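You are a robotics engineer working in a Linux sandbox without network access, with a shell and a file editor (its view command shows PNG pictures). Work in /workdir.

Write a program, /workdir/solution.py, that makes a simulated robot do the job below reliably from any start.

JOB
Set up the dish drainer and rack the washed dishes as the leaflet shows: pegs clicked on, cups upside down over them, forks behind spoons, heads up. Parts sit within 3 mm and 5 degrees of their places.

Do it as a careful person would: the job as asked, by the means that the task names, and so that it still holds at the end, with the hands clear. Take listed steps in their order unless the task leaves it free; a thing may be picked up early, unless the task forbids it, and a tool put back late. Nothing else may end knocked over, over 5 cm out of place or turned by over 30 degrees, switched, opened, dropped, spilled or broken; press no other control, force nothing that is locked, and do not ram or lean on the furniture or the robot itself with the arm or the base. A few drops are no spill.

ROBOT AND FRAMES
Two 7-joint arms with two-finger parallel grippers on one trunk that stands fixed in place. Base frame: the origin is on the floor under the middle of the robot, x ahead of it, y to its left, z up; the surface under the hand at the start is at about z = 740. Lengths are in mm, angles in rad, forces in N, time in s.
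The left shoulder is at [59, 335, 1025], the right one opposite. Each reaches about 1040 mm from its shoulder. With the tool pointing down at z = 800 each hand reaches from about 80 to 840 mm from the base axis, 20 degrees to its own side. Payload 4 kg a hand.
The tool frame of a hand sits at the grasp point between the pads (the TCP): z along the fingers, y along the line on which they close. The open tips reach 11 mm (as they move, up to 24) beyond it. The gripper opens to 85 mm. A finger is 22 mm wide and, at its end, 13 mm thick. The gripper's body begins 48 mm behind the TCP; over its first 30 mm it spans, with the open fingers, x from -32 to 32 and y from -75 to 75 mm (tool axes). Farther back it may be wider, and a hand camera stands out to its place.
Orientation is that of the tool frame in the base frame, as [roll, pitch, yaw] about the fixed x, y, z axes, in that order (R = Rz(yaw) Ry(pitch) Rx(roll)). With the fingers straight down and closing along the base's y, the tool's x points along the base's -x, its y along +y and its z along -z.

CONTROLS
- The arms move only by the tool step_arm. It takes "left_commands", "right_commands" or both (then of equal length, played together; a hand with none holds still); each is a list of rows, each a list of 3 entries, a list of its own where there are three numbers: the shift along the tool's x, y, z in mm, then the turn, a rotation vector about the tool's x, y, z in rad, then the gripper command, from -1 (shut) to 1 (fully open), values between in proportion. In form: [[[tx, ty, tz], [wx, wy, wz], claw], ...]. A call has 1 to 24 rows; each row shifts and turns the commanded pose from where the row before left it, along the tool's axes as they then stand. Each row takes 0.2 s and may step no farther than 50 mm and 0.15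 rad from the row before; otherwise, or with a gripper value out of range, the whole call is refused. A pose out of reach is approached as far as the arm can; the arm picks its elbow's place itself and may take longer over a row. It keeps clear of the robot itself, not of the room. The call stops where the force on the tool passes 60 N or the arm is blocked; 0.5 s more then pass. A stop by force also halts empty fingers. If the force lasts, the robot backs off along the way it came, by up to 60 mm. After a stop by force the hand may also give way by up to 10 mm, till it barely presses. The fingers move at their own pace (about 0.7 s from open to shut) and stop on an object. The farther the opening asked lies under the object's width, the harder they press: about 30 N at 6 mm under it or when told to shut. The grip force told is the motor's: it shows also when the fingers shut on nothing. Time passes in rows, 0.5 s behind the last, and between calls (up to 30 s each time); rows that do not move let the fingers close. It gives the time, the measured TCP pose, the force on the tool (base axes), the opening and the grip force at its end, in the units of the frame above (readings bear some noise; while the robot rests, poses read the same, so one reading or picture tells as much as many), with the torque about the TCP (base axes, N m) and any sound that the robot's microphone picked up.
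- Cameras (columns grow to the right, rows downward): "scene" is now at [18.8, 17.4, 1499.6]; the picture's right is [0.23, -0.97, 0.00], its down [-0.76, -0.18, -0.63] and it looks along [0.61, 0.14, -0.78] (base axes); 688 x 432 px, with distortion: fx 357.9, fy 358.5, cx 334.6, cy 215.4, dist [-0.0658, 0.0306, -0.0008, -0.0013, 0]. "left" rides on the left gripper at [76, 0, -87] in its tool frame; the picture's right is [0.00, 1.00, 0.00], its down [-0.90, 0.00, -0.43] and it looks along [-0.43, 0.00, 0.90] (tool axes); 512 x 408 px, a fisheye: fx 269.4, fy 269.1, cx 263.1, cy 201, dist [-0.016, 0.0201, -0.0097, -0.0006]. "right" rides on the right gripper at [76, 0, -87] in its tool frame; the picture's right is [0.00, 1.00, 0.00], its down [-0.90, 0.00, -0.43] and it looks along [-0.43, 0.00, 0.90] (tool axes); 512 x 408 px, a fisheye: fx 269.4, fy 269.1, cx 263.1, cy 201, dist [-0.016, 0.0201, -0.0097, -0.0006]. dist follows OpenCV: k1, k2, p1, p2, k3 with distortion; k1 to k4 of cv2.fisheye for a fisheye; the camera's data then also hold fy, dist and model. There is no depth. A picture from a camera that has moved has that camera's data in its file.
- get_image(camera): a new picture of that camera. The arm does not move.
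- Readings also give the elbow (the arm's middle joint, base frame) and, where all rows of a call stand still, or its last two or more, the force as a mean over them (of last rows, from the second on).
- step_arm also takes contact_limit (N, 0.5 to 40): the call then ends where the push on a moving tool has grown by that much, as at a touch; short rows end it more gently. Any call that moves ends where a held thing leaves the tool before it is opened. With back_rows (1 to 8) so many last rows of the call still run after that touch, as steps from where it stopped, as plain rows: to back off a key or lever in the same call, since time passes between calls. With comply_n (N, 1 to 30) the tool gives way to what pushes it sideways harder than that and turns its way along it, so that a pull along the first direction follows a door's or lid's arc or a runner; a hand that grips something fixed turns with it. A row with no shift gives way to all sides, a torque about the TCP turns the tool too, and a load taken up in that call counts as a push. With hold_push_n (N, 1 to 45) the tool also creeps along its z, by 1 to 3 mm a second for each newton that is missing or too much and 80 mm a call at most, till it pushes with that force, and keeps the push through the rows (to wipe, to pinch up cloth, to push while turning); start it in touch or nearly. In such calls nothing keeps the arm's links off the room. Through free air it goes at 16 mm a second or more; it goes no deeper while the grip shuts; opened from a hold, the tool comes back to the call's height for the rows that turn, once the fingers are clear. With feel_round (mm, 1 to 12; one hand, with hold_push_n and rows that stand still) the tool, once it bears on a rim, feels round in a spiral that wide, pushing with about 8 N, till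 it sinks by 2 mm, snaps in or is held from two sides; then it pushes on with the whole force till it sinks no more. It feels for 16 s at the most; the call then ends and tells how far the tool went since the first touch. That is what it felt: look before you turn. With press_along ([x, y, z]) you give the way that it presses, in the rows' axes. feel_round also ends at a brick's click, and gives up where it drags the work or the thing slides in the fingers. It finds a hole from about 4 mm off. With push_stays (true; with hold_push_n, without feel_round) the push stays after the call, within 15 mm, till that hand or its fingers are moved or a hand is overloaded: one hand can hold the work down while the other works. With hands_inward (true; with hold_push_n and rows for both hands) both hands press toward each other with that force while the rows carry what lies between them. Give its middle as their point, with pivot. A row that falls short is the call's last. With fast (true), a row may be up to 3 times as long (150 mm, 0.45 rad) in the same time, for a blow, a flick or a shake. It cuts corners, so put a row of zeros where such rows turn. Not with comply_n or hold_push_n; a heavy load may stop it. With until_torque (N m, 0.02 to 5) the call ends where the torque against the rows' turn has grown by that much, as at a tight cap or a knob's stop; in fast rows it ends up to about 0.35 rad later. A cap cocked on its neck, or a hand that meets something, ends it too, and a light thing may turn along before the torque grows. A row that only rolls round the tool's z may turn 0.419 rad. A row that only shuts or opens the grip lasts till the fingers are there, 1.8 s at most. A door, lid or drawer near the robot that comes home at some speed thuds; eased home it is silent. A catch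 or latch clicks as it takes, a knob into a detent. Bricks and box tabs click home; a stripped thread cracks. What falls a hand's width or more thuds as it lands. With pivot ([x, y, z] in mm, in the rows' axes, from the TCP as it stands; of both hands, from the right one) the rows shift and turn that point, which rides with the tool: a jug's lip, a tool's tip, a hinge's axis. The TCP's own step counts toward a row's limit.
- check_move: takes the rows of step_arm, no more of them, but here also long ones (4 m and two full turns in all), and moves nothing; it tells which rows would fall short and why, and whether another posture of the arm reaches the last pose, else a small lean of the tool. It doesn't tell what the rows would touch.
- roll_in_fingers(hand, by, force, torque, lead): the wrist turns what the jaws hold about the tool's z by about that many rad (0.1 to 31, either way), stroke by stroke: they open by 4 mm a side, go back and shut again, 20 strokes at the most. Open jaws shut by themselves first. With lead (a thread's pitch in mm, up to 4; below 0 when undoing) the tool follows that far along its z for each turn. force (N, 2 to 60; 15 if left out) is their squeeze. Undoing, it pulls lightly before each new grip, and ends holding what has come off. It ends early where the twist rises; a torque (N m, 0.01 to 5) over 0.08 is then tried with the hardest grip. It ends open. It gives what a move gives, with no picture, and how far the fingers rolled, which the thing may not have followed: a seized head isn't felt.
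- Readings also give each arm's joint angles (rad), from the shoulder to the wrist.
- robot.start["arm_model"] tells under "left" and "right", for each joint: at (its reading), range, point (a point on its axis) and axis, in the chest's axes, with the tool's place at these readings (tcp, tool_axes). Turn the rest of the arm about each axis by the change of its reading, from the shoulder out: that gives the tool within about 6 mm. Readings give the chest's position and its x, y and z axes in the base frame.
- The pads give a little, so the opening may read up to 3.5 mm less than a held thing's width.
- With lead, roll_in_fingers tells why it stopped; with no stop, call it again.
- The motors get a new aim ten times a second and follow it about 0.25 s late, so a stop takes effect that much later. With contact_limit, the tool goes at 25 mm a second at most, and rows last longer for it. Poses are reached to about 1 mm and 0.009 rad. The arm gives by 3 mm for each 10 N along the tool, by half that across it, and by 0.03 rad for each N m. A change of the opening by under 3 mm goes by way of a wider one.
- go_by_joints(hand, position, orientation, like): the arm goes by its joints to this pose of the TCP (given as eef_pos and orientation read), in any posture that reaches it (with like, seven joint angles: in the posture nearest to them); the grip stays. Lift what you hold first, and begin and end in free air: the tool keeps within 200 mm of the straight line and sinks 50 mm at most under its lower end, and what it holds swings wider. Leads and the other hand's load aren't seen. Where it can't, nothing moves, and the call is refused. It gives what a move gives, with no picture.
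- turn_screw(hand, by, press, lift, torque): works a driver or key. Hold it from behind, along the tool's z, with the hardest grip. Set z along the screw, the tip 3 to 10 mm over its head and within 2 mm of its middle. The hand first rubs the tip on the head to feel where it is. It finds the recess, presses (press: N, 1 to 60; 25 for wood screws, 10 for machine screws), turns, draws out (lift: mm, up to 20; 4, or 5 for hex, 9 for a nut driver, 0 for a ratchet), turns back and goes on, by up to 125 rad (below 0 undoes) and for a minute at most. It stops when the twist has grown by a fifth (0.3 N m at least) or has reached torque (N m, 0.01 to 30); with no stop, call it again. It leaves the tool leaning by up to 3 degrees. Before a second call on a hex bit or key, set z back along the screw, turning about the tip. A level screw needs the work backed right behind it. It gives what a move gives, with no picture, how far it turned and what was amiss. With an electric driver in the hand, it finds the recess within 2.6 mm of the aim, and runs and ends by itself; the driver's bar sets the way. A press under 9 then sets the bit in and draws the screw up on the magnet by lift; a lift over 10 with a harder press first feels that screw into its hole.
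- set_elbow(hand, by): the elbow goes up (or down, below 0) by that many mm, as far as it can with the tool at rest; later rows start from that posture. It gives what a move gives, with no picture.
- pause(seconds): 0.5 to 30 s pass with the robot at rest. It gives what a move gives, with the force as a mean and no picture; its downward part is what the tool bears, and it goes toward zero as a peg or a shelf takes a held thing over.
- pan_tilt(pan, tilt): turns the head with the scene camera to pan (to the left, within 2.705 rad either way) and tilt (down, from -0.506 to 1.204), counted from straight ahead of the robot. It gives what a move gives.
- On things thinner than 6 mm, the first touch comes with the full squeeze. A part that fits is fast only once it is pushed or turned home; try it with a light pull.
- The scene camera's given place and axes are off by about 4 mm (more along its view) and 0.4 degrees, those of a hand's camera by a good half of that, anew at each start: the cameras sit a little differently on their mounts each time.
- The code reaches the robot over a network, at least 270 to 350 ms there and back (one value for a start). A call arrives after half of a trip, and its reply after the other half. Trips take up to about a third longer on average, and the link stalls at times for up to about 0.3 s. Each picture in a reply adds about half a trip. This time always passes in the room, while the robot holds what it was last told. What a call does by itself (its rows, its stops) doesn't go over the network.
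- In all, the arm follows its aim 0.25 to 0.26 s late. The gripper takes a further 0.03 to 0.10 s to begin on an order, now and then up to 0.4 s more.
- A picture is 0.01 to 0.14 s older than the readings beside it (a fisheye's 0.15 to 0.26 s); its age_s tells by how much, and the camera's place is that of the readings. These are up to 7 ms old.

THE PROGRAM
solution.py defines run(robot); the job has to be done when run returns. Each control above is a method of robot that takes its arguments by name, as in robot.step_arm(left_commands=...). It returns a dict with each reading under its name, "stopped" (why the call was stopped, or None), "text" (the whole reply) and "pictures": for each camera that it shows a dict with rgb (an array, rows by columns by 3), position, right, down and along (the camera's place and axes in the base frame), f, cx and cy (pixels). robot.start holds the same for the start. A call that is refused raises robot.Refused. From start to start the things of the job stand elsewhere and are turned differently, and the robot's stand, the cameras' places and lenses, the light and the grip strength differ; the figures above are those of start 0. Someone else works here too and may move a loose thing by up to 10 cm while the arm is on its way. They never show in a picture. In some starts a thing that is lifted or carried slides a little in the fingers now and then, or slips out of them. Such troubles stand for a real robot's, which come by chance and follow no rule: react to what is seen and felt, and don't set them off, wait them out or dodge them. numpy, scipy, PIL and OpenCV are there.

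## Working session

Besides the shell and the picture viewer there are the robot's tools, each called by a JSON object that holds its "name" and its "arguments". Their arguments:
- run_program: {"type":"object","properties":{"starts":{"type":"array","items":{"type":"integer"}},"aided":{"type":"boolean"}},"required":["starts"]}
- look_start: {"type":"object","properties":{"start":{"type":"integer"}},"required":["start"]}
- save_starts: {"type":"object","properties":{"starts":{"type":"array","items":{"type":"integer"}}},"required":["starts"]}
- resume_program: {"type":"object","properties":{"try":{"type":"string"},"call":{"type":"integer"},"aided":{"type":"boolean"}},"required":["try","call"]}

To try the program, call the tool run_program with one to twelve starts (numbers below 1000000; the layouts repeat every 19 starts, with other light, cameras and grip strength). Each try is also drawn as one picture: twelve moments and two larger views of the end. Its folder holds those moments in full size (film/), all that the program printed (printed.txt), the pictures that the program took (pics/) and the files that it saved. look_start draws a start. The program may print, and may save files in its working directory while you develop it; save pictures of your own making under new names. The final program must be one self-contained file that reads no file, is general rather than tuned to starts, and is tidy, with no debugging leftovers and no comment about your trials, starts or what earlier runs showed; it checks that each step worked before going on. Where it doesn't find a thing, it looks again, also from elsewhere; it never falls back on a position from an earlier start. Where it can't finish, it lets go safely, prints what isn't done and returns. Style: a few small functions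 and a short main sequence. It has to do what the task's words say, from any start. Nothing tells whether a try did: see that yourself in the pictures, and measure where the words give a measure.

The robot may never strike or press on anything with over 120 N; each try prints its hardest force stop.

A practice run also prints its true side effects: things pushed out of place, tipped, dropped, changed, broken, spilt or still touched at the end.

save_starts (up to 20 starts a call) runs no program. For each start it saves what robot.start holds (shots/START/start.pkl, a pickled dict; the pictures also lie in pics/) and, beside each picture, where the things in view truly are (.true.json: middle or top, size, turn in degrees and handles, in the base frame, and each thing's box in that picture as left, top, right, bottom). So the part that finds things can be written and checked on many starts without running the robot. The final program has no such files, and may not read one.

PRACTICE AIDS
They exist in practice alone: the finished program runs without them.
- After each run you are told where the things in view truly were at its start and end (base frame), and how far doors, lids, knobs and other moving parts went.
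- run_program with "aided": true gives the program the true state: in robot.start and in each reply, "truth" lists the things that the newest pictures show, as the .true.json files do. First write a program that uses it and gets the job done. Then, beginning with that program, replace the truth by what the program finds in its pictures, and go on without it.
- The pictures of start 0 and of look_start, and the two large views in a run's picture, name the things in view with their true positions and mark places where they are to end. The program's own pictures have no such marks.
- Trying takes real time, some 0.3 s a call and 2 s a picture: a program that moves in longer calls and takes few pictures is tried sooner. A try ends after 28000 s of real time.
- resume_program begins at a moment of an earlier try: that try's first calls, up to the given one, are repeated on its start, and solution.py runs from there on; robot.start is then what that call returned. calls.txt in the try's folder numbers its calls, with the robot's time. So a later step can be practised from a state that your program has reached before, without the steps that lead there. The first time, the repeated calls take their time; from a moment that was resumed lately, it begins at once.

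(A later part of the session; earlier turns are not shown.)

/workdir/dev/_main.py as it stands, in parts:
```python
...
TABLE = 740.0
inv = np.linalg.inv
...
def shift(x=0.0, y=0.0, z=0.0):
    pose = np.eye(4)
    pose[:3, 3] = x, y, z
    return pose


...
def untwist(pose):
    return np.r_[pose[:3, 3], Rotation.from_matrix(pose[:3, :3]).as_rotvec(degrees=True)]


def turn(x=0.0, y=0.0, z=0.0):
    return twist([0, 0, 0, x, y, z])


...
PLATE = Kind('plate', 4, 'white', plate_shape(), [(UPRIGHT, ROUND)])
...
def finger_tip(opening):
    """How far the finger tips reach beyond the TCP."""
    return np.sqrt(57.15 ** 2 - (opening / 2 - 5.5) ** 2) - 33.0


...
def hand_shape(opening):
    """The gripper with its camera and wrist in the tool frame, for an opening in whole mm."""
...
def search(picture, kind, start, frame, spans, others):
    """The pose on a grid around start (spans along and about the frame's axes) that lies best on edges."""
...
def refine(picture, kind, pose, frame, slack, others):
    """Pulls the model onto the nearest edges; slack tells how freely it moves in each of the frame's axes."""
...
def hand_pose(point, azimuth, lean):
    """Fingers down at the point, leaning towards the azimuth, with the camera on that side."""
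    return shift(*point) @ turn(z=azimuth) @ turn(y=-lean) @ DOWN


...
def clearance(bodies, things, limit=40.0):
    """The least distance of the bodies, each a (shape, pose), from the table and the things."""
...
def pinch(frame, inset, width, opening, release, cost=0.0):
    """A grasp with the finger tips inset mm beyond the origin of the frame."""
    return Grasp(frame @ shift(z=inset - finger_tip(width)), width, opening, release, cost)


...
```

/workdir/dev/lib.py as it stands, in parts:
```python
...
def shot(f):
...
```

```bash
cd /workdir; cat src/g_job.py; cat dev/tail.py dev/build.py dev/show.py dev/lib.py
```

```text
# ---------------------------------------------------------------- handling

@dataclass
class Step:
    """Things of a kind go to places on their host; way_in leads there as offsets (to the left, up)."""
    kind: Kind
    host: Kind
    places: list
    way_in: list


STEPS = [
    Step(RACK, DRAINER, [RACK_PLACE], [(0, 25), (0, 8)]),
    Step(HOLDER, DRAINER, [HOLDER_PLACE], [(0, 35), (0, 19)]),
    Step(PEG, DRAINER, [shift(x, y, FLOOR) for x, y in STUDS], [(0, 30), (0, 12)]),
    Step(PLATE, RACK, [shift(0, y + 12, 71.6) @ turn(x=90) for y in (48, 16, -16, -48)], [(5, 80), (5, 46), (0, 36)]),
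    Step(FORK, HOLDER, [shift(x, y, 3) for x, y in CELLS[:3]], [(0, 90), (0, 60), (0, 10)]),
    Step(SPOON, HOLDER, [shift(x, y, 3) for x, y in CELLS[3:]], [(0, 90), (0, 60), (0, 10)]),
    Step(CUP, DRAINER, [shift(x, y, FLOOR + 72) @ turn(x=180) for x, y in STUDS[::-1]], [(0, 70), (0, 8)]),
]


def nearest_like(kind, pose, goal):
    """Of the poses in which the thing looks the same, the one nearest to the goal."""
    if len(symmetries(kind)) > 2:
        return pose @ turn(z=heading(inv(pose) @ goal))
    return min((pose @ symmetry for symmetry in symmetries(kind)), key=lambda option: gap(option, goal)[1])


def hold_for(scene, arm, thing, pose, grip, opening):
    hold = best_hold(arm, thing.kind, pose, grip, opening, scene.others(thing))
    if hold.cost == np.inf:
        raise Trouble(f'no room for the {arm.side} hand at the {thing.kind.name}')
    return hold


def inspect(scene, arm, thing):
    """Looks at the thing and its neighbours; they must still be there, and be what they seemed."""
    kind, count, picture = thing.kind, len(scene.things), arm.look()
    near = [other for other in scene.loose() if norm(other.middle - thing.middle) < 170]
    review(scene, picture, sorted(near, key=lambda other: norm(other.middle - thing.middle)))
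    if len(scene.things) < count:
        find_things(picture, GROUPS, scene.things)
    if len(scene.things) < count or thing not in scene.things or thing.kind is not kind:
        raise Trouble(f'things have changed round the {kind.name}')


def close_on(arm, thing, grasp):
    """Shuts the fingers, which bring the thing to their middle and square to themselves."""
    slide = untwist(inv(arm.pose) @ nearest_like(thing.kind, thing.pose, arm.pose @ inv(grasp.pose)) @ grasp.pose)
    arm.jaws(0)
    if not grasp.width - 5 < arm.opening < grasp.width + 4 or arm.opening < 0.3:
        raise Trouble(f'the fingers missed the {thing.kind.name}')
    arm.load, arm.held = thing, twist(slide * (1, 0, 1, 0, 1, 0)) @ inv(grasp.pose)


def take(scene, arm, thing, grasp):
    hold = hold_for(scene, arm, thing, thing.pose, grasp.pose, grasp.opening)
    arm.jaws(grasp.opening)
    ready = hold.pose @ shift(z=-BACK_OFF)
    travel(arm, raised(arm, ready, max(OVERHEAD - height_of([(arm.shape, ready)]), 0)), scene.things, hold.joints)
    inspect(scene, arm, thing)
    hold = hold_for(scene, arm, thing, thing.pose, grasp.pose, grasp.opening)
    travel(arm, hold.pose @ shift(z=-BACK_OFF), scene.things, hold.joints)
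    inspect(scene, arm, thing)
    target = nearest_like(thing.kind, thing.pose, hold.pose @ inv(grasp.pose)) @ grasp.pose
    arm.go(target @ shift(z=-25), within=1)
    arm.go(target, within=1, touch=8)
    close_on(arm, thing, grasp)
    arm.go(shift(z=30) @ arm.pose)


def check_load(scene, arm, picture):
    """Finds how the thing sits in the fingers now."""
    thing, others = arm.load, scene.others(arm.load)
    start = search(picture, thing.kind, arm.pose @ arm.held, arm.pose, np.array([6, 0, 6, 0, 6, 0]), others)
    fit = refine(picture, thing.kind, start, arm.pose, np.array([3, 0.5, 3, 1, 3, 1]), others)
    return fit


def seat(arm, target, kind):
    """Lowers the thing till it stands; a peg is pressed till it clicks."""
    arm.glide(shift(z=-3) @ target, touch=5)
    if kind is PEG or (kind in (RACK, HOLDER) and arm.pose[2, 3] > target[2, 3] + 2.5):
        arm.wait(3, hold_push_n=20 if kind is PEG else 8, feel_round=4, press_along=(-arm.pose[2, :3]).tolist())


def let_go(arm, grasp):
    thing = arm.load
    thing.pose, arm.load = arm.pose @ arm.held, None
    arm.jaws(grasp.release)
    arm.go(arm.pose @ shift(z=-BACK_OFF), stride=15)


def put(scene, arm, grasp, goal, way_in):
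    thing = arm.load
    hold = hold_for(scene, arm, thing, goal, inv(arm.held), grasp.release)
    goal = hold.pose @ arm.held
    left = scene.the(DRAINER).pose[:3, 1]
    path = [shift(*left * aside + (0, 0, up)) @ goal for aside, up in way_in]
    travel(arm, path[0] @ inv(arm.held), scene.things, hold.joints)
    check_load(scene, arm, arm.look())
    for pose in path[1:]:
        arm.go(pose @ inv(arm.held), within=0.7, touch=8)
    seat(arm, goal @ inv(arm.held), thing.kind)
    let_go(arm, grasp)
    return arm.look()


def hand_over(scene, giver, first, taker, second, stop):
    thing = giver.load
    give = best_hold(giver, thing.kind, stop, inv(giver.held), first.release, scene.others(thing), 0)
    travel(giver, give.pose, scene.things, give.joints)
    check_load(scene, giver, giver.look())
    thing.pose = giver.pose @ giver.held
    things = scene.things + [hand_as_thing(first.release, giver.pose)]
    hold = best_hold(taker, thing.kind, thing.pose, second.pose, second.opening, scene.others(thing) + things[-1:], 0)
    taker.jaws(second.opening)
    travel(taker, hold.pose @ shift(z=-90), things, hold.joints)
    taker.look()
    taker.go(hold.pose @ shift(z=-35), within=1)
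    taker.go(hold.pose, within=1, touch=8)
    close_on(taker, thing, second)
    let_go(giver, first)
    giver.go(giver.pose @ shift(z=-50))
    park(scene, giver)


def fill(scene, step, place):
    goal = scene.the(step.host).pose @ place
    while True:
        candidates = [thing for thing in scene.loose() if thing.kind is step.kind]
        plan = plan_for(scene.arms, candidates, goal, scene.things, scene.spots)
        thing, arm, grasp = plan.thing, plan.arm, plan.grasp
        park(scene, *[other for other in scene.arms if other is not arm])
        take(scene, arm, thing, grasp)
        if plan.taker:
            hand_over(scene, arm, grasp, *plan.taker, plan.stop)
            arm, grasp = plan.taker
        elif plan.stop is not None:
            put(scene, arm, grasp, plan.stop, [(0, 25), (0, 8)])
            thing.pose = plan.stop
            continue
        put(scene, arm, grasp, goal, step.way_in)
        thing.pose, thing.placed = goal, True
        return


def prepare(scene):
    park(scene, *scene.arms)
    calibrate(scene, find_drainer(scene))
    survey(scene)
    scene.spots = table_spots(scene.things)


def run(robot):
    scene = Scene(robot)
    prepare(scene)
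    for step in STEPS:
        for place in step.places:
            fill(scene, step, place)
    park(scene, *scene.arms)


# ================= development tail
import pickle as _pk, time as _time, base64 as _b64, traceback as _tb
np.set_printoptions(suppress=True, precision=1, linewidth=200)
_KINDS = {k.name: k for k in (DRAINER, LEAFLET, PLATE, CUP, HOLDER, FORK, SPOON, PEG, RACK)}
_S = {'calls': 0, 'time': 0.0, 'scene': None, 'pic': 0}
def _log(*a): print(f"[{_S['calls']} {_S['time']:.0f}s]", *a)
class _Proxy:
    def __init__(s, r): s.r = r; s.start = r.start; s.Refused = r.Refused
    def __getattr__(s, name):
        def call(**k):
            rep = getattr(s.r, name)(**k); _S['calls'] += 1; _S['time'] = rep.get('time_s', _S['time'])
            extra = {a: (np.round(b, 2) if a == 'press_along' else b) for a, b in k.items() if 'commands' not in a} if name == 'step_arm' else {}
            extra_text = [l for l in rep['text'].split('\n') if any(w in l.lower() for w in ('sound', 'click', 'thud', 'felt', 'feel', 'sank', 'slid', 'heard'))]
            if rep.get('stopped') or extra_text or 'hold_push_n' in extra: _log('   ~', name, extra, (rep.get('stopped') or '').split(';')[0][-60:], [l for l in extra_text if 'stopped' not in l], *[(np.array(rep[a.side + '_eef_pos']) - _S['tg'], np.array(rep[a.side + '_wrist_force'])) for a in _S['scene'].arms if a.side + '_commands' in k and 'tg' in _S])
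            if 'hold_push_n' in extra and _VERBOSE: print(rep['text'])
            return rep
        return call
def _state(sc):
    return dict(things=[(t.kind.name, t.pose, t.placed, t.grain) for t in sc.things], spots=sc.spots, head=sc.head_error,
                arms=[(a.camera, a.bias, a.claw, sc.things.index(a.load) if a.load in sc.things else None, a.held) for a in sc.arms], calls=_S['calls'])
def _restore(sc, st):
    sc.things = [Thing(_KINDS[n], *r) for n, *r in st['things']]; sc.spots = st['spots']; sc.head_error = st['head']; _S['calls'] = st['calls'] + 1
    for a, (a.camera, a.bias, a.claw, i, a.held) in zip(sc.arms, st['arms']):
        a.load = None if i is None else sc.things[i]; a.read(sc.robot.start)
def _keep(pic, side, arm=None):
    _S['pic'] += 1
    import sys
    d = dict(pic.data); d['rgb'] = cv2.imencode('.png', d['rgb'])[1]
    _pk.dump(dict(data=d, pose=pic.pose, side=side, tool=arm and arm.pose, opening=arm and arm.opening, state=_state(_S['scene']),
                  where=[sys._getframe(i).f_code.co_name for i in (2, 3, 4)]), open(f"p{_S['calls']:04d}.pkl", 'wb'))
    return pic
_look = Arm.look
Arm.look = lambda s: _keep(_look(s), s.side, s)
_head = Scene.head_picture
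Scene.head_picture = lambda s, *a: _keep(_head(s, *a), 'scene')
def _wrap(name, before=None, after=None):
    f = globals()[name]
    def g(*a, **k):
        b = before and before(*a, **k); t = _time.time()
        r = f(*a, **k)
        after and after(r, b, _time.time() - t, *a, **k)
        return r
    globals()[name] = g
def _desc(t): return f"{t.kind.name}@{t.middle.round()}"
_wrap('calibrate', None, lambda r, b, t, sc, p: _log('calib', len(r.fun), round(np.sqrt(np.mean(r.fun[:-18] ** 2)), 2), r.x[:3], r.x[3:12].round(2), r.x[12:].round(2), untwist(sc.head_error), 'tray', sc.things[0].pose[:2, 3], round(heading(sc.things[0].pose), 2)))
_wrap('survey', None, lambda r, b, t, sc: _log('survey', len(sc.things), f'{t:.0f}s'))
_wrap('plan_for', None, lambda r, b, t, *a: _log('PLAN', _desc(r.thing), r.arm.side, 'grasp', grasps_of(r.thing.kind).index(r.grasp), f'cost {r.cost:.1f}', 'stop' * (r.stop is not None), r.taker and grasps_of(r.thing.kind).index(r.taker[1]), f'{t:.0f}s'))
_wrap('review', lambda sc, p, th: [(t, t.kind, t.pose) for t in th], lambda r, b, t, sc, p, th: _log('  review', *[f"{k.name[:5]}:" + ('GONE' if x not in sc.things else '-' if x.pose is q else f'{gap(q, x.pose)[0]:.1f}' + '!' * (x.kind is not k)) for x, k, q in b]))
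_wrap('close_on', None, lambda r, b, t, arm, th, g: _log('  closed', round(arm.opening, 1), 'of', g.width, 'slide', untwist(arm.held @ g.pose), 'F', arm.force))
_wrap('check_load', lambda sc, arm, p: arm.held, lambda r, b, t, sc, arm, p: _log('  load', untwist(inv(arm.pose) @ r.pose @ inv(b)), f'match {r.match:.2f} view {r.in_view:.2f} open {arm.opening:.1f}'))
_wrap('seat', lambda arm, tg, k: (_S.update(tg=tg[:3, 3]), arm.pose[:3, 3] - tg[:3, 3])[1], lambda r, b, t, arm, tg, k: _log('  seat from', b, 'to', arm.pose[:3, 3] - tg[:3, 3], f'{gap(arm.pose, tg)[1]:.1f}deg F', arm.force))
def _checkpoint(sc): _pk.dump(_state(sc), open(f"ck{_S['calls']:04d}.pkl", 'wb')); _log('checkpoint', f"real {_time.time() - _T0:.0f}s")
_wrap('fill', lambda sc, *a: _checkpoint(sc))
_T0 = _time.time()
def run(robot):
    proxy = _Proxy(robot)
    if _RESUME:
        proxy.start = dict(robot.pause(seconds=0.5))
        dummy = dict(position=np.array([0, 0, 1500.]), right=[0, -1, 0], down=[-1, 0, 0], along=[0, 0, -1], rgb=np.zeros((50, 50, 3), np.uint8), f=100, fy=100, cx=25, cy=25, dist=[0] * 5, model='p')
        proxy.start['pictures'] = dict(left=dummy, right=dummy)
    sc = _S['scene'] = Scene(proxy)
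    try:
        if _RESUME: _restore(sc, _pk.loads(_b64.b64decode(_RESUME)))
        else: prepare(sc)
        n = 0
        for step in STEPS:
            for place in step.places:
                if any(t.placed and t.kind is step.kind and norm(t.pose[:3, 3] - (sc.the(step.host).pose @ place)[:3, 3]) < 10 for t in sc.things): continue
                if n < _COUNT and step.kind.name not in _SKIP: fill(sc, step, place); n += 1
        _checkpoint(sc)
        park(sc, *sc.arms)
    except Exception:
        print(_tb.format_exc()[-900:])
import sys,glob,base64,argparse
a=argparse.ArgumentParser(); a.add_argument('--final',action='store_true'); a.add_argument('--ck'); a.add_argument('--n',type=int,default=99); a.add_argument('--skip',default=''); a.add_argument('-v',action='store_true'); a.add_argument('--tail',default='dev/tail.py')
a=a.parse_args()
s=''.join(open(f).read() for f in sorted(glob.glob('/workdir/src/[a-y]_*.py')))
if not a.final:
    s+=open(a.tail).read()+f"\n_RESUME={base64.b64encode(open(a.ck,'rb').read()) if a.ck else None!r}\n_COUNT={a.n}\n_SKIP={a.skip.split(',')!r}\n_VERBOSE={a.v}\n"
open('/workdir/solution.py','w').write(s); compile(s,'solution.py','exec')
from lib import *
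run=glob.glob(f'runs/{int(sys.argv[1]):03d}_*')
run=[r for r in run if len(run)==1 or r.endswith('start'+sys.argv[2])][0]
args=sys.argv[2+(len(glob.glob(run[:8]+'*'))>1):]
files=sorted(glob.glob(run+'/p0*.pkl')+glob.glob(run+'/p1*.pkl'))
if len(args)==1 and '-' in args[0]:
    lo,hi=map(int,args[0].split('-')); files=[f for f in files if lo<=int(f[-8:-4])<=hi]
else: files=[f for f in files if str(int(f[-8:-4])) in args]
ims=[]; s=2 if len(files)<=4 else 1.3 if len(files)<=9 else 1
for f in files:
    p=shot(f); im=overlay(p,[t for t in p.things if t.kind is not LEAFLET],s,spacing=4)
    im=cv2.resize(im,(int(512*s),int(408*s)))
    cv2.putText(im,f[-8:-4]+' '+p.rec['side']+' '+' '.join(w for w in p.rec['where'] if w!='g'),(5,18),0,.55,(255,255,0),2); ims.append(im)
save('out/a.png',grid(ims,min(len(ims),2 if len(ims)<=4 else 3 if len(ims)<=9 else 4)))
import glob,pickle,json,time,sys
_src=''.join(open(f).read() for f in sorted(glob.glob('/workdir/src/[a-y]_*.py')))
open('/workdir/dev/_main.py','w').write(_src)
from _main import *
np.set_printoptions(suppress=True,linewidth=170,precision=2)
def load(f): return pickle.load(open(f,'rb'))
def save(f,im): cv2.imwrite(f,np.ascontiguousarray(im[...,::-1]))
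def grid(ims,n):
    ims=list(ims)
    while len(ims)%n: ims.append(ims[0]*0)
    return np.vstack([np.hstack(ims[i:i+n]) for i in range(0,len(ims),n)])
def overlay(pic,things,s=2,others=None,spacing=2.5):
    im=cv2.resize(pic.data['rgb'],None,fx=s,fy=s,interpolation=cv2.INTER_CUBIC)
    for t in things:
        P,_,_=pic.outline(t.kind.shape,t.pose,[o for o in (things if others is None else others) if o is not t],spacing)
        col={'fork':(255,0,0),'spoon':(0,0,255),'peg':(255,0,255)}.get(t.kind.name,(0,255,0))
        for u,v in (pic.project(P)+.5)*s-.5: cv2.circle(im,(int(round(u)),int(round(v))),0 if s<1.9 else 1,col,-1)
    return im
def truth(i):
    seen={}
    for c in ('scene','left','right'):
        for t in json.load(open(f'/workdir/shots/{i}/pics/000_{c}.true.json'))['things']: seen[(t['name'],tuple(t['centre']))]=t
    return list(seen.values())
KINDS={k.name:k for k in (DRAINER,LEAFLET,PLATE,CUP,HOLDER,FORK,SPOON,PEG,RACK)}
class Fake:
    Refused=KeyError
    def __init__(s,i=0): s.start=load(f'/workdir/shots/{i}/start.pkl')
def things_of(st): return [Thing(KINDS[n],*r) for n,*r in st['things']]
def shot(f):
    d=load(f); d['data']['rgb']=cv2.imdecode(d['data']['rgb'],1)
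    p=Picture(d['data'],d['pose'],d['tool'] is not None and (hand_shape(int(np.clip(round(d['opening']),0,85))),d['tool']) or None)
    p.rec=d; p.things=things_of(d['state']); p.load=p.held=None
    if d['side']!='scene':
        a=d['state']['arms'][d['side']=='right']
        if a[3] is not None: p.load=p.things[a[3]]; p.held=a[4]; p.load.pose=d['tool']@a[4]
    return p
```

View /workdir/start0/pics/000_scene.png

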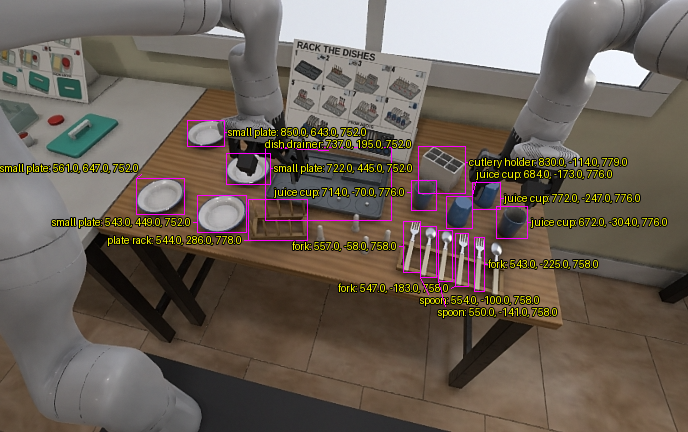

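```bash
cd /workdir; ls runs/011_start2 | head -50; grep '^\[' runs/011_start2/printed.txt | tail -30; tail -20 runs/011_start2/printed.txt; ls out | head -80
```

```text
calls.txt
ck0104.pkl
ck0128.pkl
ck0152.pkl
ck0174.pkl
film
film.png
p0108.pkl
p0110.pkl
p0120.pkl
p0128.pkl
p0132.pkl
p0134.pkl
p0144.pkl
p0152.pkl
p0157.pkl
p0159.pkl
p0167.pkl
p0174.pkl
p0179.pkl
p0181.pkl
p0193.pkl
pics
printed.txt
solution.py
[115 317s]   closed 14.8 of 14.5 slide [ 0.7  0.  -0.5  0.   0.1 -0. ] F [-0.3 -0.3  0.3]
[120 325s]   load [-1.1 -0.  -2.3  0.   2.4 -0. ] match 0.51 view 0.44 open 14.8
[124 332s]    ~ step_arm {'contact_limit': 5} hand): the force on the tool changed by as much as was asked [] (array([ 0.1, -0.1,  4.8]), array([-0.6, -1.1, -1.6]))
[125 335s]    ~ step_arm {'hold_push_n': 20, 'feel_round': 4, 'press_along': array([0., 0., 1.])} ft hand): it sank and bears again, or is held from two sides ['heard: snap'] (array([-0.4, -0.1, -0. ]), array([-0.3,  0.9, -0.5]))
[125 335s]   seat from [ 0.6  0.1 12.9] to [-0.5 -0.1 -0. ] 0.2deg F [-0.3  0.9 -0.5]
[128 339s] checkpoint real 225s
[128 339s] PLAN peg@[349. -28. 768.] left grasp 0 cost 1.2  None 4s
[132 348s]   review peg:2.3 spoon:2.0! spoon:- peg:-
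[134 351s]   review peg:0.3 fork:0.3 spoon:- peg:-
[139 360s]   closed 14.9 of 14.5 slide [ 0.1  0.   0.5  0.  -0.2 -0. ] F [-0.5 -0.6 -0.7]
[144 367s]   load [-1.2  0.2 -2.2  0.3  2.3 -0. ] match 0.60 view 0.44 open 14.9
[148 374s]    ~ step_arm {'contact_limit': 5} hand): the force on the tool changed by as much as was asked [] (array([ 0.5, -1. ,  4.6]), array([ 0.5, -0.2, -4.2]))
[149 380s]    ~ step_arm {'hold_push_n': 20, 'feel_round': 4, 'press_along': array([-0., -0.,  1.])} ft hand): it sank and bears again, or is held from two sides ['heard: snap'] (array([ 0.4, -0.1,  0.2]), array([-0.8,  0.7,  0. ]))
[149 380s]   seat from [ 0.3 -0.6 11.6] to [ 0.4 -0.1  0.2] 1.0deg F [-0.8  0.7  0. ]
[152 383s] checkpoint real 284s
[152 383s] PLAN peg@[261. 105. 768.] left grasp 1 cost 1.8  None 4s
[157 399s]   review peg:2.8
[159 401s]   review peg:1.7
[162 406s]   closed 14.8 of 14.5 slide [ 0.3  0.   0.   0.  -0.   0. ] F [-0.4 -0.2  0.4]
[167 415s]   load [ 1.9  0.1  1.9  0.2 -3.5  0.1] match 0.74 view 0.28 open 14.8
[170 420s]    ~ step_arm {'contact_limit': 5} hand): the force on the tool changed by as much as was asked [] (array([-0.5,  0.1,  4.8]), array([ 0.2, -0.7, -2.7]))
[171 427s]    ~ step_arm {'hold_push_n': 20, 'feel_round': 4, 'press_along': array([-0.3, -0. ,  1. ])} ft hand): it sank and bears again, or is held from two sides ['heard: snap'] (array([ 0.6, -0.4,  0.1]), array([ 0.1,  1.4, -0.6]))
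[171 427s]   seat from [ 0.3  0.3 11.6] to [ 0.6 -0.4  0.1] 0.8deg F [ 0.1  1.4 -0.6]
[174 430s] checkpoint real 352s
[174 430s] PLAN plate@[386. 443. 752.] left grasp 1 cost 4.9  None 5s
[179 445s]   review plate:0.3
[181 448s]   review plate:0.7
[186 456s]   closed 5.3 of 4 slide [-0.4 -0.   1.  -0.   0.1  0. ] F [0.3 0.5 7.9]
[193 473s]   load [ 6.2  0.1  6.5  0.2 -4.5 -0.1] match 0.62 view 0.67 open 3.9
[194 476s]    ~ step_arm {'contact_limit': 8} hand): the force on the tool changed by as much as was asked [] (array([131.6, 216.8, 154.9]), array([-1.1, -0.8,  0.2]))
[181 448s]   review plate:0.7
[186 456s]   closed 5.3 of 4 slide [-0.4 -0.   1.  -0.   0.1  0. ] F [0.3 0.5 7.9]
[193 473s]   load [ 6.2  0.1  6.5  0.2 -4.5 -0.1] match 0.62 view 0.67 open 3.9
[194 476s]    ~ step_arm {'contact_limit': 8} hand): the force on the tool changed by as much as was asked [] (array([131.6, 216.8, 154.9]), array([-1.1, -0.8,  0.2]))
Traceback (most recent call last):
  File "solution.py", line 1361, in run
    if n < _COUNT and step.kind.name not in _SKIP: fill(sc, step, place); n += 1
                                                   ~~~~^^^^^^^^^^^^^^^^^
  File "solution.py", line 1332, in g
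    r = f(*a, **k)
  File "solution.py", line 1272, in fill
    put(scene, arm, grasp, goal, step.way_in)
    ~~~^^^^^^^^^^^^^^^^^^^^^^^^^^^^^^^^^^^^^^
  File "solution.py", line 1232, in put
    arm.go(pose @ inv(arm.held), within=0.7, touch=8)
    ~~~~~~^^^^^^^^^^^^^^^^^^^^^^^^^^^^^^^^^^^^^^^^^^^
  File "solution.py", line 737, in go
    raise Trouble(f'the {self.side} hand was stopped on its way')
<run_path>.Trouble: the left hand was stopped on its way

a.png
b.png
c.png
ck.pkl
mos0.png
mos1.png
mos2.png
mos3.png
mosb.png
```

```bash
cd /workdir; python dev/show.py 11 120 144 181 193
```

```text
(no output)
```

View /workdir/out/a.png

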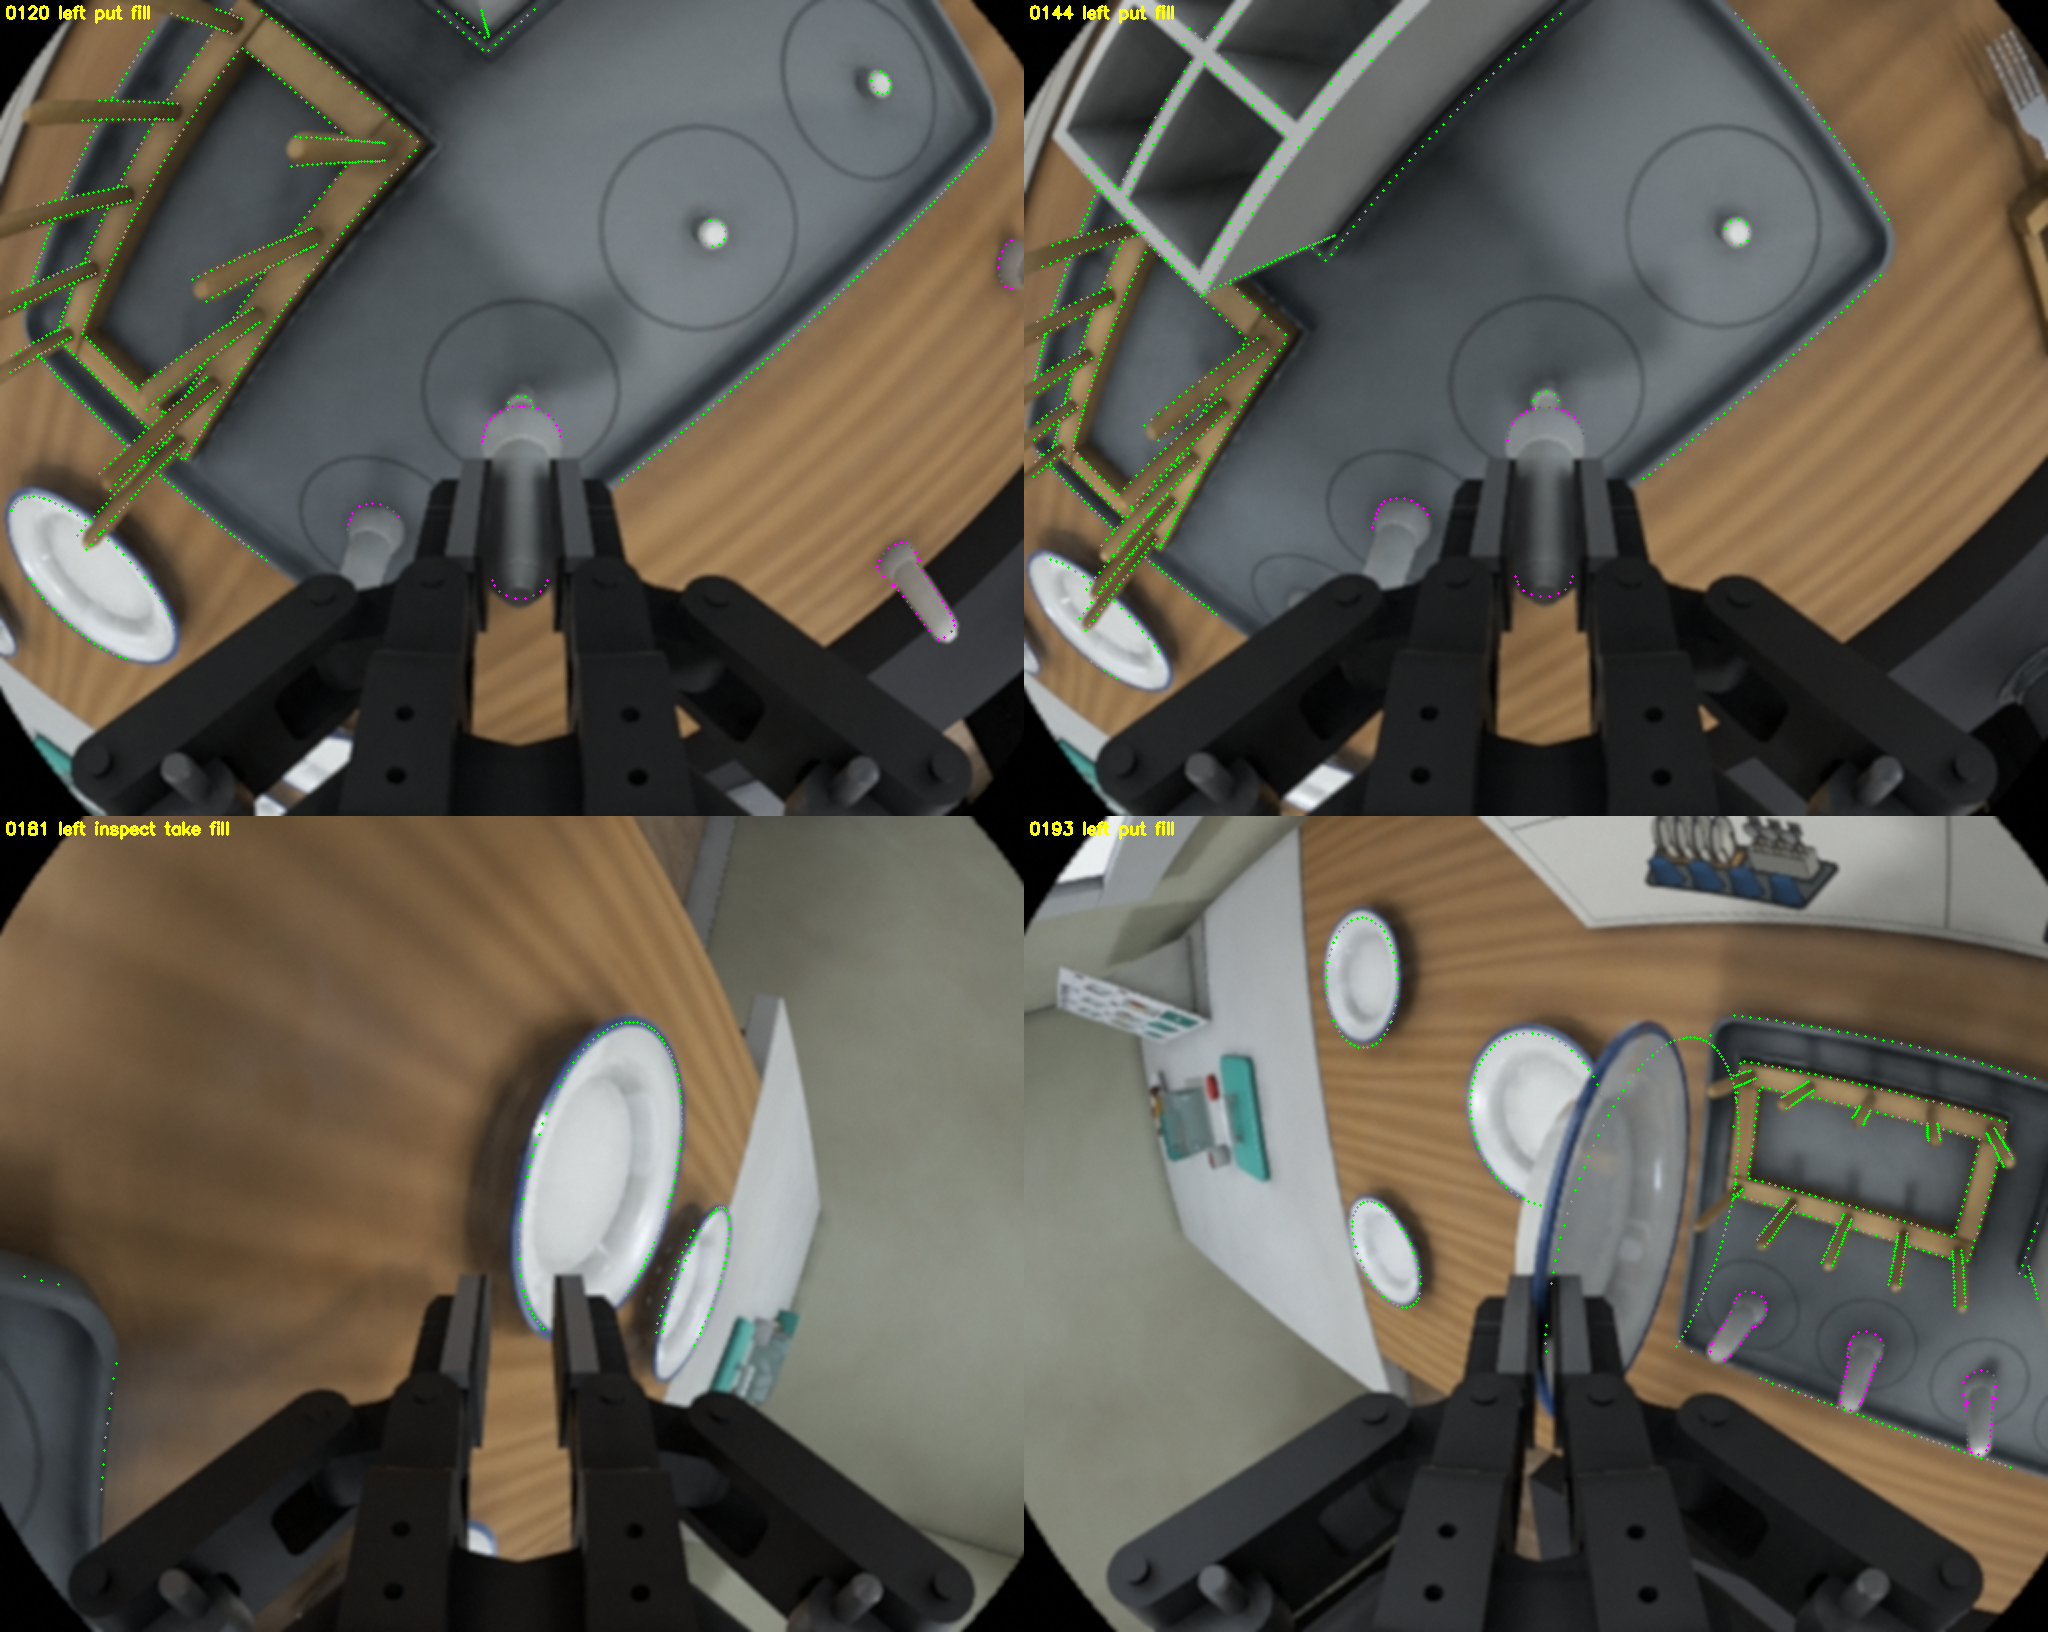

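```bash
cd /workdir; cat > dev/t2.py <<'E'
from lib import *
for lean in (50,52,54,56,58,60):
    g=pinch(hand_pose((-57, 0, 18), 0, lean) @ turn(z=90), 8, 4, 16, 12)
    print(lean,[round(clearance([(hand_shape(o),shift(z=TABLE)@g.pose)],[]),1) for o in (16,4)])
p=shot('runs/011_start2/p0193.pkl'); t=p.load; tool=p.rec['tool']; others=[o for o in p.things if o is not t]
for spans in ([6,0,6,16,0,0],[10,0,10,16,0,0]):
  t0=time.time(); s=search(p,PLATE,t.pose,tool,np.array(spans),others)
  for slack in ([4,1,4,5,.3,2],[2,.3,2,5,.3,1],[.3,.1,.3,3,.1,.3]):
    f=refine(p,PLATE,s,tool,np.array(slack),others); print(untwist(inv(tool)@s@inv(p.held)),untwist(inv(tool)@f.pose@inv(p.held)),f.match,time.time()-t0)
E
python dev/t2.py; grep '^\[' runs/010_start2/printed.txt | head -30
```

```text
50 [np.float64(1.3), np.float64(6.0)]
52 [np.float64(1.0), np.float64(5.7)]
54 [np.float64(0.6), np.float64(5.5)]
56 [np.float64(0.3), np.float64(5.3)]
58 [np.float64(-0.0), np.float64(5.1)]
60 [np.float64(-0.3), np.float64(3.9)]
[-0.   -0.   -4.5  10.29  0.    0.  ] [ 0.14 -0.04 -3.61 10.14  0.   -0.01] 0.9334147534057518 0.16856980323791504
[-0.   -0.   -4.5  10.29  0.    0.  ] [ 0.16 -0.03 -3.77 10.17  0.   -0.01] 0.9369531710041804 0.23890304565429688
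[-0.   -0.   -4.5  10.29  0.    0.  ] [ 0.17 -0.   -4.4  10.26  0.01 -0.07] 0.9389178539645306 0.30997657775878906
[-0.   -0.   -4.29 10.29  0.    0.  ] [ 0.13 -0.04 -3.62 10.14  0.   -0.02] 0.935032563647327 0.201948881149292
[-0.   -0.   -4.29 10.29  0.    0.  ] [ 0.15 -0.03 -3.73 10.17  0.   -0.02] 0.9385758312060548 0.2711007595062256
[-0.   -0.   -4.29 10.29  0.    0.  ] [ 0.16 -0.   -4.21 10.23  0.01 -0.06] 0.9384786838281604 0.3401780128479004
[29 0s] checkpoint real 2s
[29 0s] PLAN plate rack@[335. 221. 778.] left grasp 0 cost 0.9  None 1s
[33 128s]   review plate:1.1 peg:2.5 peg:2.3
[35 131s]   review plate:0.4 peg:0.5 peg:0.3
[41 141s]   closed 70.2 of 69 slide [-0.7  0.   0.1  0.  -0.1  0. ] F [0.7 0.1 2.2]
[46 156s]   load [-0.1 -0.2  0.8 -0.   0.5  0.3] match 0.79 view 0.81 open 70.2
[48 161s]    ~ step_arm {'contact_limit': 5} stopped in row 2 (left hand): the force on the tool changed by as much as was asked; the commanded pose now lies on the row's line, as far along as the tool got []
[49 178s]    ~ step_arm {'hold_push_n': 8, 'feel_round': 4, 'press_along': array([-0.2,  0. ,  1. ])} None []
[49 178s]   seat from [0.6 0.2 7.8] to [-4.7  0.8 -1.2] 0.9deg F [2.5 1.7 6.3]
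[53 183s] checkpoint real 109s
[53 183s] PLAN cutlery holder@[ 639. -132.  779.] right grasp 2 cost 0.4  None 2s
[59 205s]   review cutle:6.3 cup:-
[61 207s]   review cutle:0.6 cup:- cup:-
[65 215s]   closed 57.9 of 58 slide [-0.3  0.   0.2  0.  -0.  -0. ] F [0.3 0.3 2.6]
[70 225s]   load [ 0.3  0.5 -0.2  0.   0.1  0. ] match 0.74 view 0.75 open 57.9
[74 232s]   seat from [-0.5 -0.2 19.1] to [ 0.4  0.2 -0.1] 0.2deg F [-0.8  1.5  3.9]
[78 237s] checkpoint real 174s
[78 237s] PLAN peg@[375.  91. 768.] left grasp 0 cost 0.7  None 6s
[83 262s]   review peg:1.9 peg:4.2 peg:2.1 peg:4.1
[85 264s]   review peg:0.1 peg:1.2 peg:- peg:1.8
[90 272s]   closed 14.4 of 14.5 slide [-0.  0. -0.  0. -0.  0.] F [ 0.4  0.3 -0.5]
[95 280s]   load [-5.8 -0.   2.2 -0.1 -7.   0. ] match 0.56 view 0.30 open 14.4
[99 287s]    ~ step_arm {'contact_limit': 5} stopped in row 1 (left hand): the force on the tool changed by as much as was asked; the commanded pose now lies on the row's line, as far along as the tool got []
[100 294s]    ~ step_arm {'hold_push_n': 20, 'feel_round': 4, 'press_along': array([-0.,  0.,  1.])} stopped in row 3 (left hand): it sank and bears again, or is held from two sides; the commanded pose is now the measured one ['heard: snap', 'stopped in row 3 (left hand): it sank and bears again, or is held from two sides; the commanded pose is now the measured one']
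[100 294s]   seat from [ 0.2  0.3 11.9] to [0.5 0.5 0.9] 0.6deg F [-1.5  0.7 -0.1]
[103 297s] checkpoint real 254s
```

```bash
cd /workdir; cat > dev/t2.py <<'E'
from lib import *
p=shot('runs/011_start2/p0193.pkl'); t=p.load; tool=p.rec['tool']@shift(z=finger_tip(4)-6); others=[o for o in p.things if o is not t]
for spans in ([6,0,6,16,0,0],[10,0,10,16,0,0]):
  t0=time.time(); s=search(p,PLATE,t.pose,tool,np.array(spans),others)
  for slack in ([4,1,4,5,.3,2],[2,.3,2,5,.3,1],[.3,.1,.3,3,.1,.3]):
    f=refine(p,PLATE,s,tool,np.array(slack),others); print(untwist(inv(tool)@s@inv(t.pose)@tool),untwist(inv(tool)@f.pose@inv(t.pose)@tool),f.match,time.time()-t0)
E
python dev/t2.py
```

```text
[-0.   -0.    1.5  11.43 -0.   -0.  ] [-0.96 -1.73  4.28  9.73 -0.09 -0.69] 0.9346297826161797 0.190110445022583
[-0.   -0.    1.5  11.43 -0.   -0.  ] [-1.01 -0.68  6.03 10.06 -0.17 -1.05] 0.8843423963717122 0.2941927909851074
[-0.   -0.    1.5  11.43 -0.   -0.  ] [-0.33 -0.04  1.53 11.08 -0.1  -0.38] 0.7545502269247697 0.38991308212280273
[-1.43 -0.    8.57 10.29 -0.    0.  ] [-1.2  -1.6   5.75  9.57 -0.08 -0.73] 0.9502087104722766 0.2480306625366211
[-1.43 -0.    8.57 10.29 -0.    0.  ] [-1.67 -0.35  9.88  9.66 -0.17 -1.2 ] 0.9088812313757056 0.3467071056365967
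[-1.43 -0.    8.57 10.29 -0.    0.  ] [-1.51  0.05  8.51 10.08 -0.12 -0.72] 0.7839419834832223 0.44206857681274414
```

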